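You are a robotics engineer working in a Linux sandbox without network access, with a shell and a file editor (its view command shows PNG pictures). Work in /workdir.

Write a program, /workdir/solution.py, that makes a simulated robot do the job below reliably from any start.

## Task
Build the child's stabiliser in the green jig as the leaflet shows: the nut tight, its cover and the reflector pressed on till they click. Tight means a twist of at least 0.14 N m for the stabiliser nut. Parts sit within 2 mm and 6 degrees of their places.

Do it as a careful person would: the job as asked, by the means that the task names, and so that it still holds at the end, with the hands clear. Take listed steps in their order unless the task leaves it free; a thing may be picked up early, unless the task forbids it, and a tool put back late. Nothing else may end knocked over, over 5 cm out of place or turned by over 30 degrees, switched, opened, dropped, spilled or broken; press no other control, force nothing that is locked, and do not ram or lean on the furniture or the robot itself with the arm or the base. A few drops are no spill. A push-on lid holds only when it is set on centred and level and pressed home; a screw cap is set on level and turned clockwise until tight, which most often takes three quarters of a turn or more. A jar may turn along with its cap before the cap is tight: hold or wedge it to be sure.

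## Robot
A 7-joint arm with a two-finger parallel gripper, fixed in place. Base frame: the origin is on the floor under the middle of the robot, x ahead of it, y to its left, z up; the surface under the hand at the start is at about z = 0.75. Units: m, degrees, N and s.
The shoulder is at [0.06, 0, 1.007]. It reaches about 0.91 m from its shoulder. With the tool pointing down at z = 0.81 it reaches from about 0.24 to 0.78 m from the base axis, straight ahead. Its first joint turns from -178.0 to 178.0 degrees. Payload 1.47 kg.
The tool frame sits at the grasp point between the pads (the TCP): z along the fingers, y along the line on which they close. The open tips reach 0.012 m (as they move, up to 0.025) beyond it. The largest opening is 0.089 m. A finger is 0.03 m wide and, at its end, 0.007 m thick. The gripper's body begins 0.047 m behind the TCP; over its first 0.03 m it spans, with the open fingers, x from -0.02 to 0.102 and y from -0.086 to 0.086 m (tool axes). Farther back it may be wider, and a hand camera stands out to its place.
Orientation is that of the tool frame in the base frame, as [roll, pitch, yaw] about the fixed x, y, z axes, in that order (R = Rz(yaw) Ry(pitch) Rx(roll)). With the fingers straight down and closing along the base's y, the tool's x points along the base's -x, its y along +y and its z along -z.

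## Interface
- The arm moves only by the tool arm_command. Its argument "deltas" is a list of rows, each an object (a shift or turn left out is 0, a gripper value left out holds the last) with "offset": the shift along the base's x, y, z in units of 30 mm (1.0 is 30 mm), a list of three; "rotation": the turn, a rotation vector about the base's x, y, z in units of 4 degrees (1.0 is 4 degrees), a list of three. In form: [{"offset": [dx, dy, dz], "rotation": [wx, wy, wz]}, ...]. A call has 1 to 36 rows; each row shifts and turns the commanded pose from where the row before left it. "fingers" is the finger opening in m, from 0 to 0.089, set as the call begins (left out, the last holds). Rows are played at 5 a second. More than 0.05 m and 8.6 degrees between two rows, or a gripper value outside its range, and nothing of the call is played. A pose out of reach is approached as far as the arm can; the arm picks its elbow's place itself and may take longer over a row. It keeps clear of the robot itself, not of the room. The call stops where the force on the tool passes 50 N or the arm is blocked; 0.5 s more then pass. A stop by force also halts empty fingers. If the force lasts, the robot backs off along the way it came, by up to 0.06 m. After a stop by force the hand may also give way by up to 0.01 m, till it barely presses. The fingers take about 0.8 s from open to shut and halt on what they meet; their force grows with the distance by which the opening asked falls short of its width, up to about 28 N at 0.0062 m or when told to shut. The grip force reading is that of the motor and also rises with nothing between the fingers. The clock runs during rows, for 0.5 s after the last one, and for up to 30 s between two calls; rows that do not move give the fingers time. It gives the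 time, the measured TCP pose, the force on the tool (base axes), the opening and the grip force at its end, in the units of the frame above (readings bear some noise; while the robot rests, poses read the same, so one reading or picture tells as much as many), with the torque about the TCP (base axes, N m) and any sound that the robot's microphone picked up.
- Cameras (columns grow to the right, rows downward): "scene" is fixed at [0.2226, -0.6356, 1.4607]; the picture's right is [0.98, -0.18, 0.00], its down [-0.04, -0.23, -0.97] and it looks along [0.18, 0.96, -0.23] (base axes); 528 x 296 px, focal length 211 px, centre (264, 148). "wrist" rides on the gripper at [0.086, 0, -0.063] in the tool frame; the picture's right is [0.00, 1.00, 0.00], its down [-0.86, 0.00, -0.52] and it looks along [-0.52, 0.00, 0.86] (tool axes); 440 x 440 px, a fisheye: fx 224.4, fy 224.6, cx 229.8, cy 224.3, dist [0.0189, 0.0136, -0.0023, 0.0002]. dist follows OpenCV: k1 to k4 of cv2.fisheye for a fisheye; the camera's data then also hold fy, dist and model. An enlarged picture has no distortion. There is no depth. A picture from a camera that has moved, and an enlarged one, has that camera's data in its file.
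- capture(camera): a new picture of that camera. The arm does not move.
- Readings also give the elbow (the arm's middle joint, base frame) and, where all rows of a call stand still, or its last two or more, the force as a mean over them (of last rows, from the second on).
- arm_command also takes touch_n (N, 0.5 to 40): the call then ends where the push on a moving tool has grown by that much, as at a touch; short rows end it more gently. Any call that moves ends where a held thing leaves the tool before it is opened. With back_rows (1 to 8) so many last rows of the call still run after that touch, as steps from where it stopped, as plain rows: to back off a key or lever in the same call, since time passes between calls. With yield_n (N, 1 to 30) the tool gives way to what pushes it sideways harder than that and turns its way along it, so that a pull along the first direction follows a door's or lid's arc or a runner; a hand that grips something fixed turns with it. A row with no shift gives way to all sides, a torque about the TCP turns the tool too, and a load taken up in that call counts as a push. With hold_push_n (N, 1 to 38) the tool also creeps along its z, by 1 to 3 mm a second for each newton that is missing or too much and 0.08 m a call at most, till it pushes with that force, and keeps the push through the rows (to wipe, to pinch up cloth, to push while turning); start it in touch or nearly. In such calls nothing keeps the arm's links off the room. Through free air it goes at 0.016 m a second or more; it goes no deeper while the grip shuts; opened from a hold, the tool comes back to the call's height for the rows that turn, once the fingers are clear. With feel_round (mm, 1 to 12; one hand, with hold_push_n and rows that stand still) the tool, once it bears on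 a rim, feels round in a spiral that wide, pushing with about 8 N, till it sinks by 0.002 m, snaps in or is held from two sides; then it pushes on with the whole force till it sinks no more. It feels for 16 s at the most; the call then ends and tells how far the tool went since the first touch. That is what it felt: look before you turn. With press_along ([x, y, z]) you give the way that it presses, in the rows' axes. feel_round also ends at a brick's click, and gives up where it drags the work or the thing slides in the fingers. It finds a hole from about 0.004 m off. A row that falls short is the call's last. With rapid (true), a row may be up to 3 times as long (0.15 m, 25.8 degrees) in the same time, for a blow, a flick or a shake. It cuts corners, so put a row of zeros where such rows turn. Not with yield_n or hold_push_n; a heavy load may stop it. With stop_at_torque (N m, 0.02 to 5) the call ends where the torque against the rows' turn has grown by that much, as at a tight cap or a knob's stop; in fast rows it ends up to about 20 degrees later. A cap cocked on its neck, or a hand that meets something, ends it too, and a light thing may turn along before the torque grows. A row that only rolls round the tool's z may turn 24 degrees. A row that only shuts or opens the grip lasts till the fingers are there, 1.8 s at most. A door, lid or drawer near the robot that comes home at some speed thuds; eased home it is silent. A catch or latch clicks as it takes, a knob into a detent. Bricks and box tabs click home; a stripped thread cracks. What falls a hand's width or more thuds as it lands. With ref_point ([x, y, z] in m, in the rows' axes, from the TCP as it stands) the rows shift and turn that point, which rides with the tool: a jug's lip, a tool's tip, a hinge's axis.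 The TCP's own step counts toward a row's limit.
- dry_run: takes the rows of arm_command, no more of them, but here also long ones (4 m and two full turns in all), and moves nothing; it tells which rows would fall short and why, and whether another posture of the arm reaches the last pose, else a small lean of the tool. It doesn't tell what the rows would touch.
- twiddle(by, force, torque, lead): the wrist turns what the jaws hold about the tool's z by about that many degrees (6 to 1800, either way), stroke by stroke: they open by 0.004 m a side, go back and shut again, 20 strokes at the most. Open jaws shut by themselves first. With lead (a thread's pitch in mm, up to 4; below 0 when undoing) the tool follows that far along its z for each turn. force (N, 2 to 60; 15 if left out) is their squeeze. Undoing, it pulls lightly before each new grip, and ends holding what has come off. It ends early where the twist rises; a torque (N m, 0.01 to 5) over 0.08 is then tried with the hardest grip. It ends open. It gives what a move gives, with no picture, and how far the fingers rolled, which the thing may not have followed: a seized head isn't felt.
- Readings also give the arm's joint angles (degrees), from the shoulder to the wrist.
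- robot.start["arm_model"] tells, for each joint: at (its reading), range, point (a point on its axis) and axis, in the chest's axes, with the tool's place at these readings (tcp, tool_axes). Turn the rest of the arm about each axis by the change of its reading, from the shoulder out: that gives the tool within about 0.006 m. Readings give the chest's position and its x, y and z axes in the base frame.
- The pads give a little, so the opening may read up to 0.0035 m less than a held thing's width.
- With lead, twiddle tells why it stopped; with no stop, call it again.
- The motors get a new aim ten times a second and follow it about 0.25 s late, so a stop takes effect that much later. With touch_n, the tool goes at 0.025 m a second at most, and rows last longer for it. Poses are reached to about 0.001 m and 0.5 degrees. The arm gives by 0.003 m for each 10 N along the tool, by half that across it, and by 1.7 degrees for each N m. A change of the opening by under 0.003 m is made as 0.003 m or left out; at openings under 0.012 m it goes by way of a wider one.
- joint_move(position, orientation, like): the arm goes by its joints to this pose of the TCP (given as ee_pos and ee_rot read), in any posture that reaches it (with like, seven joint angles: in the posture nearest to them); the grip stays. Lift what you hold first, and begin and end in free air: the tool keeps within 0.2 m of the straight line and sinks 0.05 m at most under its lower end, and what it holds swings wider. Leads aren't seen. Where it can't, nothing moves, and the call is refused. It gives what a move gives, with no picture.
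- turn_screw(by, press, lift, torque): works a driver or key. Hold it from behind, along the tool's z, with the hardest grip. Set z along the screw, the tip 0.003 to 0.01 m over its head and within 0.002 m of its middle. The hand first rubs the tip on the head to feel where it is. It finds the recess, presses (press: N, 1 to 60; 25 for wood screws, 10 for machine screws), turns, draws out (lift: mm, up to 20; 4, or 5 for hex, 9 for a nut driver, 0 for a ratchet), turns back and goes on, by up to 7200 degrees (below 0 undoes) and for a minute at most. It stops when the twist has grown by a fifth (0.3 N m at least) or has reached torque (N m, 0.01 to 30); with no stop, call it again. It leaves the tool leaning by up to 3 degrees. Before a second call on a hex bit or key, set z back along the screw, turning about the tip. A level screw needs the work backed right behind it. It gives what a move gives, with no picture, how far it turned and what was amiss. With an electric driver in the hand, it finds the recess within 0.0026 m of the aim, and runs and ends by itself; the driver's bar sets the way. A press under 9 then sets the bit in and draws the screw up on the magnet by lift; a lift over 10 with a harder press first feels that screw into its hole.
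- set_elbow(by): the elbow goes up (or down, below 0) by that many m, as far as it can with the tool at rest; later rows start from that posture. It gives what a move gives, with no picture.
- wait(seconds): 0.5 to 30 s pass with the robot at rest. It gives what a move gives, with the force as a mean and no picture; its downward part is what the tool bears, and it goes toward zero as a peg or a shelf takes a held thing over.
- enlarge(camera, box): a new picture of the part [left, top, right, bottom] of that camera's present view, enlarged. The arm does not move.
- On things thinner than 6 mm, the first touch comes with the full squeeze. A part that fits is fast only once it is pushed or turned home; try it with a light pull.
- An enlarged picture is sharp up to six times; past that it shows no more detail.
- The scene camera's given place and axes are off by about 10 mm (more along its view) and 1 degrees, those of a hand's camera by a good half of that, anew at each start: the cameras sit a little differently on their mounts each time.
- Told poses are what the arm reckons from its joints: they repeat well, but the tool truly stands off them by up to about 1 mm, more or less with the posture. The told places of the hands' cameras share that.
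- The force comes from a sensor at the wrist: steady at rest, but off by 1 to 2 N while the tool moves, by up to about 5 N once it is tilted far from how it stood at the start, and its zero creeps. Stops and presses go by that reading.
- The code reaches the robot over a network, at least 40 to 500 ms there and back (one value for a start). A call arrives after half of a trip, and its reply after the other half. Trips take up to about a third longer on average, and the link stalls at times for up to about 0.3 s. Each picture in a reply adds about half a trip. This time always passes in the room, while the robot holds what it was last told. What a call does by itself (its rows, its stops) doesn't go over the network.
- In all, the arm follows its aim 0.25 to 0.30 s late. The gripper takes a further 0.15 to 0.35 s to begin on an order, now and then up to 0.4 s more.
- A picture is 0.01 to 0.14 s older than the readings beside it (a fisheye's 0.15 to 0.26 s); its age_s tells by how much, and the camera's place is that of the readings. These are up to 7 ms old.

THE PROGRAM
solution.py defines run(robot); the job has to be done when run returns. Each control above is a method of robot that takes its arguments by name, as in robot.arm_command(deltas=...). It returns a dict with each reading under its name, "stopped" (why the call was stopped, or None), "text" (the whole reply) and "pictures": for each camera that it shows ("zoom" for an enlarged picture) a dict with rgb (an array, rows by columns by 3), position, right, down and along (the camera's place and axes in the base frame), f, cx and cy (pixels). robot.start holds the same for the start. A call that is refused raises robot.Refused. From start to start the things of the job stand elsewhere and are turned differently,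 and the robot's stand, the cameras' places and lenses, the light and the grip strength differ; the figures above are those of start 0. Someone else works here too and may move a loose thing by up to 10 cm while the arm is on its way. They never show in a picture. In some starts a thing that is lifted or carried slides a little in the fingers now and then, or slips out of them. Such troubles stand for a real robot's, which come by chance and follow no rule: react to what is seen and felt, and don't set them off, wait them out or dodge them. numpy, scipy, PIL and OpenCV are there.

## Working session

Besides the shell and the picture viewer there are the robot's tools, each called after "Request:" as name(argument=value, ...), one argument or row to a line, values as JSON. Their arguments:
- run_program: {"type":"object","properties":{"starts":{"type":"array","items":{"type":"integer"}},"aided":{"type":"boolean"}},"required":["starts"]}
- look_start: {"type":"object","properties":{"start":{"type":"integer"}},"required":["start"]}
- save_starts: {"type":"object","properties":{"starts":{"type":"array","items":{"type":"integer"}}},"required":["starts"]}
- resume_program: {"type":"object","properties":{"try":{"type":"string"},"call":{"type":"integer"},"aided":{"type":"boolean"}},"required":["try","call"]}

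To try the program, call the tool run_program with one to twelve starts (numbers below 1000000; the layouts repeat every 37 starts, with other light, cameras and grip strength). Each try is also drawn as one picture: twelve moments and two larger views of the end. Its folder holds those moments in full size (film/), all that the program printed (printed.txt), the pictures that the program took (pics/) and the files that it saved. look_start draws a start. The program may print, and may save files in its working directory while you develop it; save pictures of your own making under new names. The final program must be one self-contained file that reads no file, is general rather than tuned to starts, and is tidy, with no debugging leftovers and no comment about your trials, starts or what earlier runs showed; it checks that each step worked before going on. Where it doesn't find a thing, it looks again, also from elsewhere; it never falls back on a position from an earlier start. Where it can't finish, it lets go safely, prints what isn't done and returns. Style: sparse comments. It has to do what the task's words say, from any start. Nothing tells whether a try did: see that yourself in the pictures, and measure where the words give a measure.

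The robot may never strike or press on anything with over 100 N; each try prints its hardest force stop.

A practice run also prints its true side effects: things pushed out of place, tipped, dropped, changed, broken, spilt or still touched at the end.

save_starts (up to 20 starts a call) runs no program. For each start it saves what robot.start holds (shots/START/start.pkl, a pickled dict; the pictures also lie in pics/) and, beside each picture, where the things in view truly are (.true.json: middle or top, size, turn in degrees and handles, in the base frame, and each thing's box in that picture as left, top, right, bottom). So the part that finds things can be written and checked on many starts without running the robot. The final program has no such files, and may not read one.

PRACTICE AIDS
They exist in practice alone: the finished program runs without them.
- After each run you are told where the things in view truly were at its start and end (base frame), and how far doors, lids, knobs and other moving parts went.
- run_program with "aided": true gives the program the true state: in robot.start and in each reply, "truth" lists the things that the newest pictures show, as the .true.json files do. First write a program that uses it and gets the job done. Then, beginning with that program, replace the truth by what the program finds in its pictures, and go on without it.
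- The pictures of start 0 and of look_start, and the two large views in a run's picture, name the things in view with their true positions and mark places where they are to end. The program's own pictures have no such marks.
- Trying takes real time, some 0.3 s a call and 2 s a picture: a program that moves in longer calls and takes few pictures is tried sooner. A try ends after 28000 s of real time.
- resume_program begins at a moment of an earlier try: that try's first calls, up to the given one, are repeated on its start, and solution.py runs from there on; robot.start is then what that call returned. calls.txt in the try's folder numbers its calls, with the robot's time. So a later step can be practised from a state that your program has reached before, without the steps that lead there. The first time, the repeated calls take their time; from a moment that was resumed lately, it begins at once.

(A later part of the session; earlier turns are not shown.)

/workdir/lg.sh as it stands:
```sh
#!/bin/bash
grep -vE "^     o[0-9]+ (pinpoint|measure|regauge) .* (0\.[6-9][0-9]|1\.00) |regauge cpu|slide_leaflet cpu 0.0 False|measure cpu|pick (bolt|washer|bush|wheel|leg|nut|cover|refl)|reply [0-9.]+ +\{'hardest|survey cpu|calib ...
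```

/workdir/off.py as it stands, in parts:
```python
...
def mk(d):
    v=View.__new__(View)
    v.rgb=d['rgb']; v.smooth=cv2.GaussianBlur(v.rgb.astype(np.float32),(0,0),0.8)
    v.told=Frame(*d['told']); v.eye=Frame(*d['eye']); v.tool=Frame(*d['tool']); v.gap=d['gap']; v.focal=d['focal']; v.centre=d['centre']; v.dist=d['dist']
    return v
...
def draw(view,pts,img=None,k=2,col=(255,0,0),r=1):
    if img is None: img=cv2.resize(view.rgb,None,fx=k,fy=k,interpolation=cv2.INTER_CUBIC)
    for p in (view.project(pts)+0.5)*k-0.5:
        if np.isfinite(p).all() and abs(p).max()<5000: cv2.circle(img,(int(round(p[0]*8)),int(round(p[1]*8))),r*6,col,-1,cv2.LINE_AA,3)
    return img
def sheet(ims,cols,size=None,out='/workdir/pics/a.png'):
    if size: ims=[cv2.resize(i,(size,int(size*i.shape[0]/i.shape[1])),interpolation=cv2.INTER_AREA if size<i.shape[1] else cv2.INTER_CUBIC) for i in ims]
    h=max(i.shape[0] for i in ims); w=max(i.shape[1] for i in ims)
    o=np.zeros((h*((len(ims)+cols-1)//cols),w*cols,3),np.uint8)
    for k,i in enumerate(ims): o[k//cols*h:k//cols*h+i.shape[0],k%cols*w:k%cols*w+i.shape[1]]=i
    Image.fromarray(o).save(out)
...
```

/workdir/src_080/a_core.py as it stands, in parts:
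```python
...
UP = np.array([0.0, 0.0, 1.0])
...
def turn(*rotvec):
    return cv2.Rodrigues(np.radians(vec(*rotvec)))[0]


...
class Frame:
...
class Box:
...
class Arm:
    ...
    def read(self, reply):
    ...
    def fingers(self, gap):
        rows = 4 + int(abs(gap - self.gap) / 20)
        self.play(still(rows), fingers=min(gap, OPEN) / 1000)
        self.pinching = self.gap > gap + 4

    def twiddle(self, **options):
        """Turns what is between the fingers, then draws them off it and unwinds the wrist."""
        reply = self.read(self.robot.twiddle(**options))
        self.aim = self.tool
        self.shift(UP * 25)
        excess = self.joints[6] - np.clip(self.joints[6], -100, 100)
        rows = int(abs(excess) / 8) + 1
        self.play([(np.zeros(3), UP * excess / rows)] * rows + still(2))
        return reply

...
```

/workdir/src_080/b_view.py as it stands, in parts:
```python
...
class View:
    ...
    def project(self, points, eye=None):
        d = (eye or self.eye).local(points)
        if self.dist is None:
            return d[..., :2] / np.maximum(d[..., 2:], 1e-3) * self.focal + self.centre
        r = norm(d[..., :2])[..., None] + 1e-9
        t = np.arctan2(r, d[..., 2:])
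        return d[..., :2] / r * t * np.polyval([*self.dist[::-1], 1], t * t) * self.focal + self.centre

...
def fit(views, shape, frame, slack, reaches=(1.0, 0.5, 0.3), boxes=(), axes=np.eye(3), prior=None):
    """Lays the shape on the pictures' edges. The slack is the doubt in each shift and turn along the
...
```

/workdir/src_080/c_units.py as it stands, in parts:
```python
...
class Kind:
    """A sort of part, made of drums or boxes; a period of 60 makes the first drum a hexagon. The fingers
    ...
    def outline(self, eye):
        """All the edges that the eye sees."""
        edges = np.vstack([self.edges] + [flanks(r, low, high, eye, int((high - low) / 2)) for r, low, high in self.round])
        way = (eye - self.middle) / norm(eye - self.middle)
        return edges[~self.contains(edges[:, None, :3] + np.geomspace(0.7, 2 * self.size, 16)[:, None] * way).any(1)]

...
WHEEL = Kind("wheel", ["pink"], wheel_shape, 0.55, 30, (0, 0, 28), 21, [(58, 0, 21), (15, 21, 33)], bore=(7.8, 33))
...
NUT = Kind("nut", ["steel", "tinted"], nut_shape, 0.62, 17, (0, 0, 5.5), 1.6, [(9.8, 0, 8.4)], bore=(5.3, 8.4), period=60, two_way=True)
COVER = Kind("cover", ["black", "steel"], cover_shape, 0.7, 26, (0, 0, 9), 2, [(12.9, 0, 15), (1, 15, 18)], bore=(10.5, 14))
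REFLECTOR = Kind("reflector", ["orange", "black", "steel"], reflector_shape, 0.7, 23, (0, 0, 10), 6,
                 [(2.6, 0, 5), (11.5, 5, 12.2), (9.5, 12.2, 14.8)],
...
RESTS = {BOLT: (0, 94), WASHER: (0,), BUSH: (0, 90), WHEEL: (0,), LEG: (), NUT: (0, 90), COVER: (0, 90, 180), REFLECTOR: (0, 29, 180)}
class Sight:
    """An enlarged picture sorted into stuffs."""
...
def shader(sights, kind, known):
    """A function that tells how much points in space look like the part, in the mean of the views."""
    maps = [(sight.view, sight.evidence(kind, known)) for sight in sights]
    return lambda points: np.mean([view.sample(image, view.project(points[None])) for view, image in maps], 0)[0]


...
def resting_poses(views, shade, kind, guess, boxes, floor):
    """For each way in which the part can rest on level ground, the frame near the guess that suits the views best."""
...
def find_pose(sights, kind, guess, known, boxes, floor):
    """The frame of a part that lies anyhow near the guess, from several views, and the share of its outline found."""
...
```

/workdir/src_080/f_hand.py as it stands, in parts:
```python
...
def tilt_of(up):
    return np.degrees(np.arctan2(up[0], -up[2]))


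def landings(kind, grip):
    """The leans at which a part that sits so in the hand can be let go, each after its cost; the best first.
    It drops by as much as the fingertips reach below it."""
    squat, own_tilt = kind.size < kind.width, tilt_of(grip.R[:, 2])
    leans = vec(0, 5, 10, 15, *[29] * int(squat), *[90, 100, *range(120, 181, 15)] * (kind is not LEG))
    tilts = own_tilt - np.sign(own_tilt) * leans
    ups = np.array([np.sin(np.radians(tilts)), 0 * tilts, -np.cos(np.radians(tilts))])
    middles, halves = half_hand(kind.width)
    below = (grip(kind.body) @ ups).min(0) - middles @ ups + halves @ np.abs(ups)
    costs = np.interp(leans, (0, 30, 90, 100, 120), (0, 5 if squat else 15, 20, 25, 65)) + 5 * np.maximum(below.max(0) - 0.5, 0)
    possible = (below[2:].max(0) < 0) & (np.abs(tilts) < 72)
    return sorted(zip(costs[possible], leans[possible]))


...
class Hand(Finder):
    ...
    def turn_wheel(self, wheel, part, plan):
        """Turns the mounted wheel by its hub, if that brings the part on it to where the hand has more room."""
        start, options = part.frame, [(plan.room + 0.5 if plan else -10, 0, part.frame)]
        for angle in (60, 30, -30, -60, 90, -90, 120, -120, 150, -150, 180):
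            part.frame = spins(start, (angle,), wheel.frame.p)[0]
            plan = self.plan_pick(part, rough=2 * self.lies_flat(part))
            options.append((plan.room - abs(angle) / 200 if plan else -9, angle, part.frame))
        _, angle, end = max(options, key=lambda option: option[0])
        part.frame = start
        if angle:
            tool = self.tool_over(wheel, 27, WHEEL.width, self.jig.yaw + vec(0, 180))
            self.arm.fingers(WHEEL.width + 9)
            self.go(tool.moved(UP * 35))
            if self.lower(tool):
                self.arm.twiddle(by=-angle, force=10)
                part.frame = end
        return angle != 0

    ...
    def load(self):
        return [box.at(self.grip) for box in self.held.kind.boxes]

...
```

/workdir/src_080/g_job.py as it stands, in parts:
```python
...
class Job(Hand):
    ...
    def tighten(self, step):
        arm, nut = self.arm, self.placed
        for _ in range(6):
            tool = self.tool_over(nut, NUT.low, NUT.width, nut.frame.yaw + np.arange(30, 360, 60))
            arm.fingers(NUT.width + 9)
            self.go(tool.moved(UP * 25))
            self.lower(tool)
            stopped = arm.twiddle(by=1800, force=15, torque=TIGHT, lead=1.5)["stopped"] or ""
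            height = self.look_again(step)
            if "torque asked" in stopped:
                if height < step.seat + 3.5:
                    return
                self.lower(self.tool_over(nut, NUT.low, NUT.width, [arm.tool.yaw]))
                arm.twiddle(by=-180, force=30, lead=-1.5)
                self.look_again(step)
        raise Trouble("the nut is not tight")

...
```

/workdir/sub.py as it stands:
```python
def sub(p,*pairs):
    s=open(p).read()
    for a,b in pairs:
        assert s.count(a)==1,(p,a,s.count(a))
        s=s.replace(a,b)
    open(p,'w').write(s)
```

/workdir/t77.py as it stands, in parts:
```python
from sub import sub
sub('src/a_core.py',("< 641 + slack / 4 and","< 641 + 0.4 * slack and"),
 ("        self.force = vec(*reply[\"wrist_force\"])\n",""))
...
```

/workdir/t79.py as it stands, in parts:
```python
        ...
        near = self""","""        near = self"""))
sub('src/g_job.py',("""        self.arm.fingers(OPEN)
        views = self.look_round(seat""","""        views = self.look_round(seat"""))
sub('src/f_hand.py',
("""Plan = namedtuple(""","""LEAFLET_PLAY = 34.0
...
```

```bash
cd /workdir && python3 - <<'Q'
from sub import sub
sub('src/a_core.py',
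('''    def twiddle(self, **options):
        """Turns what is between the fingers, then draws them off it and unwinds the wrist."""
        reply = self.read(self.robot.twiddle(**options))
        self.aim = self.tool
''','''    def twiddle(self, width, **options):
        """Turns a thing of that width between the fingers, then draws them off it and unwinds the wrist."""
        reply = self.read(self.robot.twiddle(**options))
        self.aim = self.tool
        if self.gap < width + 4:
            self.fingers(width + 9)
'''))
sub('src/f_hand.py',('self.arm.twiddle(by=-angle','self.arm.twiddle(WHEEL.width, by=-angle'),
('''    costs = np.interp(leans, (0, 30, 90, 100, 120), (0, 5 if squat else 15, 20, 25, 65)) + 5 * np.maximum(below.max(0) - 0.5, 0)
''','''    costs = np.interp(leans, (0, 30, 90, 100, 120), (0, 5 if squat else 15, 20, 65 if top_heavy else 25, 65))
    costs += 5 * np.maximum(below.max(0) - 0.5, 0)
'''),
('squat, own_tilt = kind.size < kind.width, tilt_of(grip.R[:, 2])','squat, top_heavy, own_tilt = kind.size < kind.width, kind is COVER, tilt_of(grip.R[:, 2])'))
sub('src/g_job.py',('arm.twiddle(by=1800','arm.twiddle(NUT.width, by=1800'),('arm.twiddle(by=-180','arm.twiddle(NUT.width, by=-180'))
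Q
grep -l "LOCATE cover" runs/0[5-8]*/log.txt | while read f; do grep "LOCATE cover" $f | awk -v r=$(echo $f | cut -d/ -f2) '{print r,$0}' ; done | sed 's/  */ /g; s/\[ /[/g' | awk '{s=$0; sub(/.*guess \[[^]]*\] /,"",s); split(s,a," "); if (a[1]>0.3) print $1,$2,a[1],$(NF-1),$NF}' > cov.txt; wc -l cov.txt; awk '{print $NF}' cov.txt | sort -n | uniq -c | tr '\n' ';'
cat > t2.py <<'Q'
from off import *
import sys
def load_l(run,n):
    d=pickle.load(open(f'runs/{run}/l{n}.pkl','rb')); views=[mk(v) for v in d['views']]
    boxes=[Box(*sp,Frame(p,R)) for sp,p,R in d['boxes']]
    return d,views,boxes,[Sight(v,d['tint'],boxes) for v in views]
def go(run,n):
    d,views,boxes,sights=load_l(run,n); lev=d['level']
    F,s=find_pose(sights,COVER,d['guess'],d['known'],boxes,lambda p:p*(1,1,0)+UP*lev)
    return F,s,views
if __name__=='__main__':
    ims=[]
    for n in ('122','148'):
        F,s,views=go('080_start160',n); print(n,s,F.lean,F.R[:,2])
        for v in views:
            img=draw(v,F(v.outline(COVER.outline,F)[:,:3]),k=3)
            x,y=(v.project(F(COVER.middle))*3).astype(int); ims.append(img[y-210:y+210,x-210:x+210])
    sheet(ims,3,330)
Q
python3 - <<'Q'
from sub import sub
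sub('/workdir/src/c_units.py',('''(0, 0, 9), 2, [(12.9, 0, 15), (1, 15, 18)], bore=(10.5, 14))''','''(0, 0, 9), 2,
             [(12.9, 0, 12.5), (11.9, 12.5, 15.2), (1, 15.2, 18)], bore=(10.5, 14), rims=[(12.8, 0.2), (12.9, 12.4), (11.95, 15.2)])'''))
Q
time python3 t2.py
```

```text
20 cov.txt
      2 0;      1 1;      2 2;      1 3;      2 93;     12 180;122 0.5564678311347961 90.0 [ 0.67 -0.74  0.  ]
148 0.5673882961273193 90.0 [ 0.76 -0.65  0.  ]
real	1m30.764s
user	1m33.057s
sys	0m1.465s
```

View /workdir/pics/a.png

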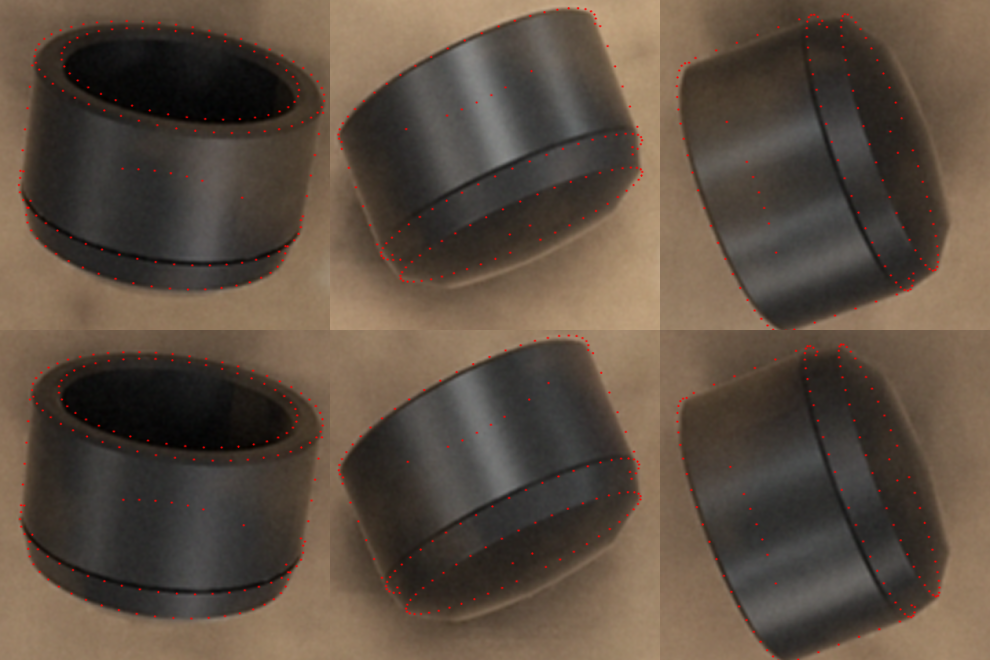

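```bash
cd /workdir && cat cov.txt | tr '\n' ';'; cat > t3.py <<'Q'
from t2 import *
import off
rows=[l.split() for l in open('cov.txt')]
rows=[r for r in rows if r[-1]=='180'][::3]+[r for r in rows if r[-1]=='93']+[r for r in rows if int(r[-1])<5][-2:]
def K(bore,rims,dr=[(12.9, 0, 12.5), (11.9, 12.5, 15.2), (1, 15.2, 18)]): return Kind("cover", ["black", "steel"], cover_shape, 0.7, 26, (0, 0, 9), 2,dr,bore=bore,rims=rims)
R3=[(12.8, 0.2), (12.9, 12.4), (11.95, 15.2)]
D2=[(12.9, 0, 12.5), (11.9, 12.5, 15.2), (6, 15.2, 17.2), (1,17.2,18)]
ks=[K((10.5,14),(),[(12.9,0,15),(1,15,18)]),K((10.5,14),R3),K((9.8,14),R3),K((9.8,12),R3),K((10.2,12),R3),K((9.8,13),R3),K((9.8,10),R3)]
for r in rows:
    d,views,boxes,sights=load_l(r[0],r[1][1:]); lev=d['level']; lean={'180':180,'93':90}.get(r[-1],0)
    off.RESTS[COVER]=(lean,)
    F=next(resting_poses(views,shader(sights,COVER,d['known']),COVER,d['guess'],boxes,lambda p:p*(1,1,0)+UP*lev))
    G=F*Frame(2*COVER.middle,turn(0,180,0))
    print(r[0][-8:],r[1],lean,' '.join('%.2f/%.2f'%tuple(fit(views,k.outline,f,(3,3,1,0,0,8*(lean==90)),(2.5,1.5,1,.6,.4),boxes,np.eye(3))[1] for f in (F,G)) for k in ks),flush=True)
Q
time python3 t3.py
```

```text
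051_start36 o075 0.78 lean 0;064_start63 o050 0.86 est 0;066_start112 o081 0.61 lean 2;066_start116 o083 0.71 lean 3;072_start129 o084 0.68 lean 1;078_start144 o077 0.73 lean 2;080_start160 o089 0.55 lean 180;080_start160 o093 0.60 lean 180;080_start160 o097 0.65 lean 180;080_start160 o101 0.62 lean 180;080_start160 o105 0.61 lean 180;080_start160 o114 0.59 lean 180;080_start160 o118 0.63 lean 180;080_start160 o122 0.49 lean 93;080_start160 o128 0.61 lean 180;080_start160 o132 0.61 lean 180;080_start160 o136 0.58 lean 180;080_start160 o140 0.63 lean 180;080_start160 o144 0.60 lean 180;080_start160 o148 0.46 lean 93;start160 o089 180 0.55/0.57 0.58/0.45 0.54/0.45 0.55/0.45 0.67/0.45 0.52/0.45 0.60/0.45
start160 o101 180 0.62/0.59 0.61/0.47 0.66/0.47 0.66/0.47 0.77/0.47 0.65/0.47 0.70/0.47
start160 o118 180 0.62/0.64 0.63/0.51 0.68/0.51 0.68/0.51 0.78/0.51 0.68/0.51 0.72/0.51
start160 o136 180 0.57/0.60 0.62/0.40 0.66/0.40 0.66/0.40 0.74/0.40 0.66/0.40 0.69/0.40
start160 o122 90 0.40/0.39 0.58/0.40 0.57/0.41 0.58/0.40 0.57/0.40 0.57/0.41 0.57/0.41
start160 o148 90 0.40/0.37 0.57/0.26 0.57/0.28 0.57/0.29 0.55/0.27 0.57/0.28 0.58/0.28
start129 o084 0 0.45/0.28 0.66/0.47 0.66/0.48 0.66/0.49 0.66/0.46 0.66/0.47 0.66/0.48
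start144 o077 0 0.59/0.45 0.75/0.52 0.75/0.52 0.75/0.52 0.75/0.54 0.75/0.52 0.75/0.52
real	0m13.549s
user	0m13.516s
sys	0m0.156s
```

```bash
cd /workdir && sed -i 's/bore=(10.5, 14), rims/bore=(10.2, 12), rims/' src/c_units.py && grep -n "\.bore" src/*.py | cut -c1-100; cat resume_t.py | head -30; ./rs2.sh 080_start160 "cover" 2 5 "[]"
```

```text
src/c_units.py:65:        self.drums, self.slabs, self.bore, self.period, self.two_way = drums, boxe
src/c_units.py:85:        return np.any(inside, 0) & ~((r < self.bore[0] + 0.1) & (z < self.bore[1] 

def _un(x):
    if isinstance(x,list): return [_un(v) for v in x]
    if isinstance(x,tuple) and x and isinstance(x[0],str):
        if x[0]=='K': return globals()[x[1].upper()]
        if x[0]=='S': return [s for s in STEPS if s.name==x[1]][0]
        if x[0]=='D': return {_un(a):_un(b) for a,b in x[1]}
        if x[0]=='O':
            o=object.__new__(globals()[x[1]]); vars(o).update({k:_un(v) for k,v in x[2].items()}); return o
    return x
def run(robot):
    job=_un(pickle.loads(bytes.fromhex(SNAP))); job.camera.arm=job.arm; job.arm.robot=robot; JOB[0]=job; job.leaflet_slid=getattr(job,'leaflet_slid',False)
    en=robot.enlarge
    def enlarge(**k):
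        r=en(**k); TRUTH[0]=r.get('truth') or []; return r
    robot.enlarge=enlarge
    job.arm.rest(); job.arm.aim=job.arm.tool
    try:
        first=True
        for _ in range(NSTEPS):
            if not job.todo: break
            if not first: job.placed,job.clicks,job.vain_searches=None,job.arm.clicks,0
            first=False
            job.persist(job.mount,job.todo[0].name,NATT); job.todo.pop(0)
        print('ok')
    except Lost as e: print('lost',e)
    job.stand_clear()
['337 920.4 s wait']
```

Request:
resume_program(
  try="080_start160",
  call=337,
)

```text
start 160: the program ran to its end; ended at 1242 s after 137 calls; force stops 0; side effects: none; picture: runs/081_start160/film.png
truly, at the start (base frame, m): stabiliser axle bolt middle [0.548, 0.178, 0.782], turned 15.0 degrees; stabiliser washer middle [0.579, 0.13, 0.771], turned -38.0 degrees; brass wheel bush middle [0.41, 0.304, 0.767], turned -177.0 degrees; pink stabiliser wheel middle [0.248, 0.608, 0.766], turned 42.0 degrees; stabiliser washer middle [0.614, 0.102, 0.771], turned -38.0 degrees; white stabiliser leg middle [0.637, 0.197, 0.79], turned -43.0 degrees; stabiliser washer middle [0.649, 0.074, 0.771], turned -38.0 degrees; stabiliser nut middle [0.432, 0.273, 0.754], turned -103.0 degrees; black nut cover middle [0.309, 0.528, 0.759], turned 79.0 degrees; round orange reflector middle [0.466, 0.316, 0.765], turned -93.0 degrees; washer peg board middle [0.614, 0.102, 0.762], turned -38.0 degrees; leg rest middle [0.633, 0.201, 0.778], turned -43.0 degrees; stabiliser leaflet middle [0.592, 0.464, 0.883], turned -45.0 degrees; reflector rest middle [0.743, 0.219, 0.756], turned -45.0 degrees
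truly, at the end (base frame, m): pink stabiliser wheel middle [0.425, 0.382, 0.788], turned 45.0 degrees; stabiliser washer middle [0.424, 0.382, 0.807], turned 95.0 degrees; white stabiliser leg middle [0.479, 0.328, 0.828], turned -45.0 degrees; stabiliser washer middle [0.424, 0.381, 0.813], turned 63.0 degrees; black nut cover middle [0.424, 0.382, 0.824], turned 35.0 degrees; round orange reflector middle [0.454, 0.352, 0.814], turned -47.0 degrees; stabiliser leaflet middle [0.592, 0.464, 0.883], turned -45.0 degrees; leg rest middle [0.633, 0.201, 0.778], turned -43.0 degrees; washer peg board middle [0.623, 0.105, 0.762], turned -39.0 degrees; reflector rest middle [0.743, 0.219, 0.756], turned -45.0 degrees
cover: the move ended early
ok
```

```bash
cd /workdir; ./lg.sh 081_start160 130 | grep -vE "plan_pick.*None|best_of|POSTURE|push 3|seek|put_down|find_pose|OOR|ELBOW" | head -40; grep -h "reply.*strokes" runs/07[289]*/log.txt runs/080*/log.txt runs/06[67]*/log.txt | sed 's/ *reply [0-9.]* *//; s/{.*//' | sort | uniq -c; sed -n '/STEP second washer/,/STEP leg/p' runs/080_start160/log.txt | sed 's/  */ /g' | grep -E "push|TROUBLE|plan_pick.*angles|LOCATE|drag" | cut -c1-120 | head -20
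```

```text
STEP cover t=922.9 s1
 plan_pick cpu 0.2 cover angles [120. 0. 0.] gap 40 room 8.0 pad [0. -0. 17.9]
 o004 support cover 0.89 [-185. 21.5 0.3] lean 0 moved [-0. -0.1 0.]
[942s] insert cover
 reply 947.5 stopped in row 8: the held thing left the tool; the commanded pose is now the measured one {} 
 TROUBLE in insert the move ended early s2
 o006 LOCATE cover guess [-132. 19. 0.] 0.77 [-130.2 22.6 9.3] lean 180
 plan_pick cpu 0.7 cover angles [-0. 64. 0.] gap 40 room 7.3 pad [-10.2 -0. 23.4]
 o009 support cover 0.90 [-131. 22.5 18.5] lean 180 moved [-0. 0. 0.1]
 plan_rest cpu 1.4 [-189. -17.2 12.9] lean 90 tool [137. -26. 0.]
 o010 LOCATE cover guess [-183.7 -17.9 0.] 0.59 [-179.8 -17.2 12.9] lean 90
 plan_pick cpu 0.1 cover angles [137. 45. 0.] gap 40 room 8.0 pad [-5. 0. 18.8]
 o013 support cover 0.65 [-188.7 -17.8 12.3] lean 90 moved [-0.1 -0. -0.1]
 plan_rest cpu 0.1 [-184.3 -17. 6.2] lean 29 tool [135. -16. -0.]
 o015 LOCATE cover guess [-187.3 -16.3 0.] 0.72 [-186.8 -17.4 8.9] lean 1
 plan_pick cpu 0.2 cover angles [130. 0. 0.] gap 40 room 8.0 pad [0. -0. 18.]
 o018 support cover 0.92 [-186.6 -17.5 0.7] lean 1 moved [-0.1 0.1 0.]
[1141s] insert cover
 push 4 foot [-0.2 0.3 71.3] F [1.6 -0.1 0.9] gap 25.2
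 o022 regauge cover 0.58 [-1.5 0.4 76.4] lean 0 moved [-0.5 0. 0.1]
 push 4 foot [0.5 -0.2 66.1] F [1.6 -0.6 1.8] gap 25.2
 reply 1168.2 {'heard': 'snap'} 
 o024 find_on_axis cover 1.00 [0.5 -0.2 64.8] lean 0 moved [-0.2 0.1 -0.2]
[1173s] press_home cover
STEP reflector t=1174.3 s3
 plan_pick cpu 0.1 reflector angles [120. 0. 0.] gap 37 room 8.0 pad [0. -0. 20.9]
 o028 support reflector 0.80 [-108.4 -34.2 0.3] lean 0 moved [0. 0.1 -0.]
[1193s] insert reflector
 push 4 foot [42.2 -0. 61.2] F [1.7 0. 1.3] gap 22.7
 reply 1220.3 stopped in row 8: it sank and bears again, or is held from two sides; the commanded pose is now the measured o {'the
 push feel foot [43.1 -0.7 58.3] F [1.7 0.9 1.7] gap 22.7
 push 4 foot [43.1 -0.4 58.3] F [1.5 0.4 1.5] gap 22.7
 reply 1225.9 {'heard': 'snap'} 
 o032 find_on_axis reflector 0.90 [42.7 -0. 56.8] lean 0 moved [0. -0.1 0.4]
[1230s] press_home reflector
END 2
     66 
      1 the grip shut on nothing 
     65 the twist at the wrist rose to the torque asked for 
 plan_pick cpu 0.2 washer angles [110. 0. 0.] gap 39 room 7.7 pad [ 0. -0. 20.4]
 TROUBLE in pick the washer is not in the fingers s6
 o046 LOCATE washer guess [338. -54.9 0. ] 0.72 [335.5 -56. 21.8] lean 1
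 plan_pick cpu 0.6 washer angles [-0. 0. 0.] gap 39 room 6.8 pad [ 0. -0. 20.4]
```

```bash
cd /workdir && cat src/[a-g]_*.py > solution.py && cp -r src src_082 && python3 -c "import ast;ast.parse(open('solution.py').read())"; python3 -m pyflakes solution.py; awk 'length>140' solution.py; grep -nE "open\(|pickle|truth|imwrite|print\(" solution.py | cut -c1-140; sed -n 1,32p solution.py; grep -nE "^\s*#|  # " src/b_view.py | cut -c1-150; python3 - <<'Q'
import ast,re
s=open('/workdir/solution.py').read(); t=ast.parse(s)
names=[n.name for n in ast.walk(t) if isinstance(n,(ast.FunctionDef,ast.ClassDef))]+[x.id for n in t.body if isinstance(n,ast.Assign) for x in ast.walk(n.targets[0]) if isinstance(x,ast.Name)]
print('unused:',[n for n in set(names) if len(re.findall(r'\b'+n+r'\b',s))<2])
Q
```

```text
1909:                print(f"{name}: {trouble}")
2152:        print("The stabiliser is built.")
2154:        print(f"Not done: {', '.join(step.name for step in job.todo)} ({reason})")
"""Builds the child's stabiliser in the green jig. Lengths are in mm, angles in degrees."""
from collections import namedtuple
from functools import lru_cache
from itertools import product

import cv2
import numpy as np
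from scipy.optimize import least_squares
from scipy.spatial import cKDTree
from scipy.spatial.transform import Rotation

UP = np.array([0.0, 0.0, 1.0])
DOWN = [0, 0, -1]
OPEN = 88.0


class Trouble(Exception):
    """A step did not work."""


class Lost(Exception):
    """The job cannot be finished."""


# ---------------------------------------------------------------- geometry

def vec(*xs):
    return np.array(xs, float)


def norm(v):
    return np.linalg.norm(v, axis=-1)
1:# ---------------------------------------------------------------- pictures
unused: ['__mul__', 'run', '__call__']
python3.13: No module named pyflakes
```

Request:
run_program(
  starts=[172,173,174,175,176,177,178,179,180,181,182,183],
)

```text
start 172: the program ran to its end; ended at 891 s after 330 calls; force stops 0; side effects: none; picture: runs/082_start172/film.png
truly, at the start (base frame, m): stabiliser axle bolt middle [0.452, 0.298, 0.782], turned 172.0 degrees; stabiliser washer middle [0.542, 0.183, 0.771], turned -40.0 degrees; brass wheel bush middle [0.346, 0.404, 0.767], turned -93.0 degrees; pink stabiliser wheel middle [0.21, 0.632, 0.766], turned 34.0 degrees; stabiliser washer middle [0.577, 0.154, 0.771], turned -40.0 degrees; white stabiliser leg middle [0.613, 0.216, 0.79], turned -48.0 degrees; stabiliser washer middle [0.611, 0.125, 0.771], turned -40.0 degrees; stabiliser nut middle [0.262, 0.472, 0.754], turned 46.0 degrees; black nut cover middle [0.29, 0.525, 0.759], turned -132.0 degrees; round orange reflector middle [0.719, 0.248, 0.759], turned 122.0 degrees; stabiliser leaflet middle [0.531, 0.508, 0.883], turned -45.0 degrees
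truly, at the end (base frame, m): pink stabiliser wheel middle [0.389, 0.417, 0.788], turned 23.0 degrees; white stabiliser leg middle [0.443, 0.363, 0.828], turned -45.0 degrees; stabiliser washer middle [0.389, 0.417, 0.813], turned 27.0 degrees; black nut cover middle [0.389, 0.417, 0.824], turned -122.0 degrees; round orange reflector middle [0.419, 0.387, 0.814], turned -118.0 degrees; stabiliser leaflet middle [0.531, 0.508, 0.883], turned -45.0 degrees; leg rest middle [0.609, 0.22, 0.778], turned -48.0 degrees; washer peg board middle [0.577, 0.154, 0.762], turned -40.0 degrees; reflector rest middle [0.739, 0.261, 0.756], turned -47.0 degrees; hand brush middle [0.813, 0.177, 0.789], turned 50.0 degrees
reflector: the reflector is not where it seemed to be
The stabiliser is built.

start 173: the program ran to its end; ended at 1917 s after 674 calls; force stops 0; side effects: none; picture: runs/082_start173/film.png
truly, at the start (base frame, m): stabiliser axle bolt middle [0.768, -0.134, 0.782], turned 59.0 degrees; stabiliser washer middle [0.643, -0.308, 0.771], turned -86.0 degrees; pink stabiliser wheel middle [0.781, 0.321, 0.766], turned -158.0 degrees; stabiliser washer middle [0.646, -0.353, 0.771], turned -86.0 degrees; white stabiliser leg middle [0.752, -0.338, 0.79], turned -94.0 degrees; stabiliser washer middle [0.649, -0.398, 0.771], turned -86.0 degrees; stabiliser nut middle [0.671, -0.109, 0.754], turned 7.0 degrees; round orange reflector middle [0.745, -0.069, 0.765], turned 52.0 degrees
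truly, at the end (base frame, m): stabiliser axle bolt middle [0.72, -0.03, 0.794], turned 90.0 degrees; pink stabiliser wheel middle [0.72, -0.03, 0.788], turned -108.0 degrees; white stabiliser leg middle [0.719, -0.107, 0.828], turned -90.0 degrees; stabiliser washer middle [0.72, -0.03, 0.813], turned -18.0 degrees; stabiliser nut middle [0.715, -0.123, 0.762], turned 105.0 degrees; black nut cover middle [0.745, 0.116, 0.759], turned 169.0 degrees; round orange reflector middle [0.676, 0.159, 0.757], turned 37.0 degrees; stabiliser leaflet middle [0.897, -0.09, 0.883], turned -90.0 degrees; washer peg board middle [0.646, -0.353, 0.762], turned -86.0 degrees; leg rest middle [0.752, -0.332, 0.778], turned -94.0 degrees; reflector rest middle [0.83, -0.37, 0.756], turned -90.0 degrees
nut: the nut is no longer where it was
nut: the move ended early
nut: the fingers cannot close on the nut where it lay
nut: the fingers cannot close on the nut where it lay
nut: the fingers cannot close on the nut where it lay
nut: the fingers cannot close on the nut where it lay
nut: the fingers cannot close on the nut where it lay
nut: the fingers cannot close on the nut where it lay
nut: the fingers cannot close on the nut where it lay
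nut: the fingers cannot close on the nut where it lay
nut: the fingers cannot close on the nut where it lay
nut: the fingers cannot close on the nut where it lay
nut: the fingers cannot close on the nut where it lay
nut: the fingers cannot close on the nut where it lay
Not done: nut, cover, reflector (nut: too many attempts)

start 174: the program ran to its end; ended at 800 s after 330 calls; force stops 0; side effects: none; picture: runs/082_start174/film.png
truly, at the start (base frame, m): stabiliser axle bolt middle [0.416, 0.289, 0.782], turned -111.0 degrees; brass wheel bush middle [0.503, 0.367, 0.767], turned -71.0 degrees; pink stabiliser wheel middle [0.236, 0.626, 0.766], turned 40.0 degrees; white stabiliser leg middle [0.643, 0.205, 0.79], turned -45.0 degrees; stabiliser nut middle [0.427, 0.654, 0.754], turned -3.0 degrees; black nut cover middle [0.264, 0.521, 0.759], turned 51.0 degrees; round orange reflector middle [0.468, 0.217, 0.757], turned 2.0 degrees
truly, at the end (base frame, m): pink stabiliser wheel middle [0.425, 0.382, 0.788], turned 39.0 degrees; white stabiliser leg middle [0.479, 0.328, 0.828], turned -45.0 degrees; stabiliser washer middle [0.425, 0.382, 0.813], turned 9.0 degrees; black nut cover middle [0.424, 0.382, 0.824], turned 60.0 degrees; round orange reflector middle [0.455, 0.352, 0.814], turned 124.0 degrees; stabiliser leaflet middle [0.592, 0.464, 0.883], turned -45.0 degrees; leg rest middle [0.639, 0.209, 0.778], turned -45.0 degrees; washer peg board middle [0.607, 0.14, 0.762], turned -56.0 degrees; reflector rest middle [0.743, 0.219, 0.756], turned -45.0 degrees; hand brush middle [0.849, 0.141, 0.789], turned 50.0 degrees
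The stabiliser is built.

start 175: the program ran to its end; ended at 741 s after 319 calls; force stops 0; side effects: none; picture: runs/082_start175/film.png
truly, at the start (base frame, m): stabiliser axle bolt middle [0.717, -0.056, 0.782], turned 115.0 degrees; stabiliser washer middle [0.599, -0.222, 0.771], turned -70.0 degrees; brass wheel bush middle [0.618, 0.187, 0.767], turned 117.0 degrees; pink stabiliser wheel middle [0.701, 0.384, 0.766], turned 82.0 degrees; stabiliser washer middle [0.614, -0.264, 0.771], turned -70.0 degrees; white stabiliser leg middle [0.699, -0.213, 0.79], turned -90.0 degrees; stabiliser washer middle [0.629, -0.306, 0.771], turned -70.0 degrees; stabiliser nut middle [0.709, 0.186, 0.754], turned -54.0 degrees; black nut cover middle [0.596, 0.037, 0.759], turned 16.0 degrees; round orange reflector middle [0.591, -0.059, 0.757], turned -26.0 degrees
truly, at the end (base frame, m): pink stabiliser wheel middle [0.67, 0.071, 0.788], turned 118.0 degrees; white stabiliser leg middle [0.67, -0.007, 0.828], turned -90.0 degrees; black nut cover middle [0.67, 0.07, 0.824], turned 106.0 degrees; round orange reflector middle [0.67, 0.027, 0.814], turned -76.0 degrees; stabiliser leaflet middle [0.847, 0.01, 0.883], turned -90.0 degrees; leg rest middle [0.699, -0.207, 0.778], turned -90.0 degrees; washer peg board middle [0.613, -0.264, 0.762], turned -70.0 degrees; reflector rest middle [0.78, -0.27, 0.756], turned -90.0 degrees
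The stabiliser is built.

start 176: the program ran to its end; ended at 922 s after 349 calls; force stops 0; side effects: none; picture: runs/082_start176/film.png
truly, at the start (base frame, m): stabiliser axle bolt middle [0.531, 0.159, 0.782], turned -100.0 degrees; stabiliser washer middle [0.604, 0.145, 0.771], turned -55.0 degrees; brass wheel bush middle [0.401, 0.416, 0.767], turned 9.0 degrees; pink stabiliser wheel middle [0.373, 0.649, 0.766], turned 91.0 degrees; stabiliser washer middle [0.63, 0.109, 0.771], turned -55.0 degrees; white stabiliser leg middle [0.707, 0.141, 0.79], turned -45.0 degrees; stabiliser washer middle [0.656, 0.072, 0.771], turned -55.0 degrees; stabiliser nut middle [0.384, 0.324, 0.754], turned -100.0 degrees; black nut cover middle [0.481, 0.22, 0.759], turned 44.0 degrees
truly, at the end (base frame, m): pink stabiliser wheel middle [0.46, 0.347, 0.788], turned -121.0 degrees; white stabiliser leg middle [0.514, 0.292, 0.828], turned -45.0 degrees; stabiliser washer middle [0.46, 0.346, 0.813], turned 12.0 degrees; black nut cover middle [0.46, 0.346, 0.824], turned -92.0 degrees; round orange reflector middle [0.49, 0.316, 0.814], turned -137.0 degrees; stabiliser leaflet middle [0.627, 0.429, 0.883], turned -45.0 degrees; washer peg board middle [0.629, 0.109, 0.762], turned -54.0 degrees; leg rest middle [0.703, 0.145, 0.778], turned -45.0 degrees; reflector rest middle [0.778, 0.184, 0.756], turned -45.0 degrees; hand brush middle [0.884, 0.106, 0.789], turned 50.0 degrees
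wheel: the move ended early
The stabiliser is built.

start 177: the program ran to its end; ended at 802 s after 330 calls; force stops 0; side effects: none; picture: runs/082_start177/film.png
truly, at the start (base frame, m): stabiliser axle bolt middle [0.296, 0.41, 0.782], turned 29.0 degrees; stabiliser washer middle [0.498, 0.244, 0.771], turned -56.0 degrees; pink stabiliser wheel middle [0.133, 0.699, 0.766], turned 50.0 degrees; stabiliser washer middle [0.523, 0.206, 0.771], turned -56.0 degrees; white stabiliser leg middle [0.556, 0.287, 0.79], turned -52.0 degrees; stabiliser washer middle [0.548, 0.169, 0.771], turned -56.0 degrees; stabiliser nut middle [0.227, 0.466, 0.754], turned 155.0 degrees; black nut cover middle [0.369, 0.348, 0.759], turned -162.0 degrees; round orange reflector middle [0.448, 0.313, 0.757], turned -127.0 degrees; washer peg board middle [0.523, 0.206, 0.762], turned -56.0 degrees; leg rest middle [0.553, 0.292, 0.778], turned -52.0 degrees
truly, at the end (base frame, m): pink stabiliser wheel middle [0.319, 0.488, 0.788], turned 69.0 degrees; white stabiliser leg middle [0.373, 0.434, 0.828], turned -45.0 degrees; stabiliser washer middle [0.318, 0.487, 0.813], turned -4.0 degrees; black nut cover middle [0.318, 0.488, 0.824], turned 133.0 degrees; round orange reflector middle [0.348, 0.458, 0.814], turned -62.0 degrees; stabiliser leaflet middle [0.486, 0.57, 0.883], turned -45.0 degrees; leg rest middle [0.553, 0.292, 0.778], turned -52.0 degrees; washer peg board middle [0.523, 0.206, 0.762], turned -56.0 degrees; reflector rest middle [0.636, 0.325, 0.756], turned -45.0 degrees; hand brush middle [0.743, 0.248, 0.789], turned 50.0 degrees
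wheel: the wheel is not where it seemed to be
The stabiliser is built.

start 178: the program ran to its end; ended at 1011 s after 401 calls; force stops 0; side effects: none; picture: runs/082_start178/film.png
truly, at the start (base frame, m): stabiliser axle bolt middle [0.361, 0.739, 0.782], turned -62.0 degrees; brass wheel bush middle [0.306, 0.392, 0.767], turned 46.0 degrees; pink stabiliser wheel middle [0.191, 0.593, 0.766], turned -41.0 degrees; white stabiliser leg middle [0.591, 0.24, 0.79], turned -43.0 degrees; stabiliser nut middle [0.084, 0.663, 0.754], turned -175.0 degrees; black nut cover middle [0.308, 0.53, 0.759], turned 62.0 degrees; round orange reflector middle [0.339, 0.355, 0.757], turned 112.0 degrees
truly, at the end (base frame, m): pink stabiliser wheel middle [0.353, 0.453, 0.788], turned -48.0 degrees; white stabiliser leg middle [0.408, 0.399, 0.828], turned -45.0 degrees; black nut cover middle [0.354, 0.453, 0.824], turned 89.0 degrees; round orange reflector middle [0.384, 0.423, 0.814], turned -172.0 degrees; stabiliser leaflet middle [0.521, 0.535, 0.883], turned -45.0 degrees; washer peg board middle [0.529, 0.191, 0.762], turned -50.0 degrees; leg rest middle [0.587, 0.244, 0.778], turned -43.0 degrees; hand brush middle [0.778, 0.212, 0.789], turned 50.0 degrees
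bolt: the bolt sits badly in the fingers
bolt: the move ended early
bolt: the fingers cannot close on the bolt where it lay
nut: the move ended early
The stabiliser is built.

start 179: the program ran to its end; ended at 812 s after 348 calls; force stops 0; side effects: none; picture: runs/082_start179/film.png
truly, at the start (base frame, m): stabiliser axle bolt middle [0.239, 0.399, 0.782], turned 86.0 degrees; brass wheel bush middle [0.322, 0.36, 0.767], turned 2.0 degrees; pink stabiliser wheel middle [0.155, 0.65, 0.766], turned 75.0 degrees; white stabiliser leg middle [0.592, 0.169, 0.79], turned -50.0 degrees; stabiliser nut middle [0.232, 0.495, 0.754], turned -99.0 degrees; black nut cover middle [0.143, 0.469, 0.759], turned 128.0 degrees; round orange reflector middle [0.64, 0.23, 0.757], turned -12.0 degrees
truly, at the end (base frame, m): pink stabiliser wheel middle [0.353, 0.382, 0.788], turned 66.0 degrees; white stabiliser leg middle [0.407, 0.328, 0.828], turned -45.0 degrees; stabiliser washer middle [0.353, 0.381, 0.813], turned 10.0 degrees; black nut cover middle [0.354, 0.382, 0.824], turned 122.0 degrees; round orange reflector middle [0.383, 0.352, 0.814], turned -15.0 degrees; stabiliser leaflet middle [0.521, 0.464, 0.883], turned -45.0 degrees; washer peg board middle [0.516, 0.126, 0.762], turned -55.0 degrees; leg rest middle [0.588, 0.173, 0.778], turned -50.0 degrees; reflector rest middle [0.673, 0.215, 0.756], turned -39.0 degrees
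bush: the bush sits badly in the fingers
The stabiliser is built.

start 180: the program ran to its end; ended at 861 s after 347 calls; force stops 0; side effects: none; picture: runs/082_start180/film.png
truly, at the start (base frame, m): stabiliser axle bolt middle [0.437, 0.264, 0.782], turned -4.0 degrees; stabiliser washer middle [0.527, 0.186, 0.771], turned -32.0 degrees; brass wheel bush middle [0.27, 0.529, 0.767], turned -63.0 degrees; pink stabiliser wheel middle [0.329, 0.648, 0.766], turned -129.0 degrees; stabiliser washer middle [0.565, 0.162, 0.771], turned -32.0 degrees; white stabiliser leg middle [0.679, 0.166, 0.79], turned -41.0 degrees; stabiliser washer middle [0.603, 0.138, 0.771], turned -32.0 degrees; stabiliser nut middle [0.236, 0.577, 0.754], turned -24.0 degrees; black nut cover middle [0.287, 0.405, 0.759], turned 21.0 degrees; round orange reflector middle [0.432, 0.324, 0.758], turned 63.0 degrees; stabiliser leaflet middle [0.592, 0.464, 0.883], turned -45.0 degrees
truly, at the end (base frame, m): pink stabiliser wheel middle [0.424, 0.383, 0.788], turned -127.0 degrees; white stabiliser leg middle [0.479, 0.328, 0.828], turned -45.0 degrees; stabiliser washer middle [0.425, 0.382, 0.813], turned 27.0 degrees; black nut cover middle [0.424, 0.382, 0.824], turned 33.0 degrees; round orange reflector middle [0.454, 0.351, 0.814], turned -178.0 degrees; stabiliser leaflet middle [0.592, 0.464, 0.883], turned -45.0 degrees; washer peg board middle [0.565, 0.162, 0.762], turned -32.0 degrees; leg rest middle [0.675, 0.17, 0.778], turned -41.0 degrees; hand brush middle [0.849, 0.141, 0.789], turned 50.0 degrees
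bolt: the reflector is not where it seemed to be
The stabiliser is built.

start 181: the program ran to its end; ended at 899 s after 319 calls; force stops 0; side effects: none; picture: runs/082_start181/film.png
truly, at the start (base frame, m): stabiliser axle bolt middle [0.249, 0.507, 0.782], turned 24.0 degrees; stabiliser washer middle [0.495, 0.24, 0.771], turned -45.0 degrees; brass wheel bush middle [0.179, 0.509, 0.767], turned -19.0 degrees; pink stabiliser wheel middle [0.254, 0.726, 0.766], turned 44.0 degrees; stabiliser washer middle [0.527, 0.208, 0.771], turned -45.0 degrees; white stabiliser leg middle [0.6, 0.225, 0.79], turned -45.0 degrees; stabiliser washer middle [0.559, 0.177, 0.771], turned -45.0 degrees; stabiliser nut middle [0.349, 0.337, 0.754], turned -162.0 degrees; black nut cover middle [0.402, 0.313, 0.759], turned 38.0 degrees; round orange reflector middle [0.515, 0.313, 0.757], turned 118.0 degrees; stabiliser leaflet middle [0.519, 0.505, 0.883], turned -45.0 degrees; washer peg board middle [0.527, 0.208, 0.762], turned -45.0 degrees
truly, at the end (base frame, m): pink stabiliser wheel middle [0.353, 0.452, 0.788], turned 86.0 degrees; white stabiliser leg middle [0.408, 0.399, 0.828], turned -45.0 degrees; stabiliser washer middle [0.354, 0.452, 0.813], turned -2.0 degrees; black nut cover middle [0.354, 0.452, 0.824], turned -88.0 degrees; round orange reflector middle [0.383, 0.422, 0.814], turned 143.0 degrees; stabiliser leaflet middle [0.519, 0.505, 0.883], turned -45.0 degrees; washer peg board middle [0.527, 0.208, 0.762], turned -45.0 degrees; leg rest middle [0.596, 0.229, 0.778], turned -45.0 degrees; reflector rest middle [0.672, 0.29, 0.756], turned -45.0 degrees; hand brush middle [0.778, 0.212, 0.789], turned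 50.0 degrees
The stabiliser is built.

start 182: the program ran to its end; ended at 783 s after 333 calls; force stops 0; side effects: none; picture: runs/082_start182/film.png
truly, at the start (base frame, m): stabiliser axle bolt middle [0.203, 0.531, 0.782], turned -11.0 degrees; stabiliser washer middle [0.436, 0.281, 0.771], turned -29.0 degrees; brass wheel bush middle [0.298, 0.732, 0.767], turned -83.0 degrees; pink stabiliser wheel middle [0.203, 0.791, 0.766], turned 20.0 degrees; stabiliser washer middle [0.475, 0.26, 0.771], turned -29.0 degrees; white stabiliser leg middle [0.547, 0.314, 0.79], turned -42.0 degrees; stabiliser washer middle [0.515, 0.238, 0.771], turned -29.0 degrees; stabiliser nut middle [0.2, 0.622, 0.754], turned -65.0 degrees; black nut cover middle [0.283, 0.444, 0.759], turned 78.0 degrees; round orange reflector middle [0.707, 0.349, 0.757], turned -63.0 degrees; stabiliser leaflet middle [0.486, 0.57, 0.883], turned -45.0 degrees
truly, at the end (base frame, m): pink stabiliser wheel middle [0.319, 0.488, 0.788], turned 41.0 degrees; white stabiliser leg middle [0.372, 0.434, 0.828], turned -45.0 degrees; stabiliser washer middle [0.318, 0.487, 0.813], turned 18.0 degrees; black nut cover middle [0.318, 0.488, 0.824], turned 163.0 degrees; round orange reflector middle [0.348, 0.458, 0.814], turned 72.0 degrees; stabiliser leaflet middle [0.486, 0.57, 0.883], turned -45.0 degrees; washer peg board middle [0.475, 0.26, 0.762], turned -29.0 degrees; leg rest middle [0.542, 0.318, 0.778], turned -42.0 degrees; reflector rest middle [0.636, 0.325, 0.756], turned -45.0 degrees; hand brush middle [0.743, 0.248, 0.789], turned 50.0 degrees
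The stabiliser is built.

start 183: the program ran to its end; ended at 1074 s after 395 calls; force stops 0; side effects: none; picture: runs/082_start183/film.png
truly, at the start (base frame, m): stabiliser axle bolt middle [0.342, 0.533, 0.782], turned 112.0 degrees; stabiliser washer middle [0.522, 0.383, 0.771], turned -49.0 degrees; brass wheel bush middle [0.464, 0.542, 0.767], turned 124.0 degrees; pink stabiliser wheel middle [0.24, 0.8, 0.766], turned 102.0 degrees; stabiliser washer middle [0.551, 0.35, 0.771], turned -49.0 degrees; white stabiliser leg middle [0.638, 0.36, 0.79], turned -43.0 degrees; stabiliser washer middle [0.581, 0.316, 0.771], turned -49.0 degrees; stabiliser nut middle [0.253, 0.58, 0.754], turned 131.0 degrees; black nut cover middle [0.418, 0.435, 0.759], turned -65.0 degrees
truly, at the end (base frame, m): pink stabiliser wheel middle [0.389, 0.559, 0.788], turned 134.0 degrees; white stabiliser leg middle [0.443, 0.505, 0.828], turned -45.0 degrees; stabiliser washer middle [0.389, 0.558, 0.813], turned -9.0 degrees; black nut cover middle [0.389, 0.558, 0.824], turned -121.0 degrees; round orange reflector middle [0.419, 0.529, 0.814], turned 80.0 degrees; stabiliser leaflet middle [0.556, 0.641, 0.883], turned -45.0 degrees; washer peg board middle [0.551, 0.35, 0.762], turned -49.0 degrees; leg rest middle [0.633, 0.364, 0.778], turned -43.0 degrees; reflector rest middle [0.707, 0.396, 0.756], turned -45.0 degrees; hand brush middle [0.813, 0.318, 0.789], turned 50.0 degrees
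reflector: the reflector is no longer where it was
reflector: the reflector does not go on
reflector: the reflector is not where it seemed to be
The stabiliser is built.
```

```bash
cd /workdir; cat src/[a-g]_*.py | cmp - solution.py && echo same; cp solution.py final_082.py; ls runs | tail -3; ls runs/082_start173/pics | tail -8; tail -12 runs/082_start173/calls.txt | tr '\n' ';'
```

```text
same
082_start181
082_start182
082_start183
727_zoom.json
727_zoom.png
729_zoom.json
729_zoom.png
731_zoom.json
731_zoom.png
736_zoom.json
736_zoom.png
663 1867.7 s arm_command;664 1867.8 s enlarge;665 1871.2 s arm_command;666 1871.3 s enlarge;667 1875.5 s arm_command;668 1875.6 s enlarge;669 1881.2 s arm_command;670 1881.3 s enlarge;671 1912.5 s wait;672 1913.6 s wait;673 1916.5 s arm_command;674 1916.6 s enlarge;
```

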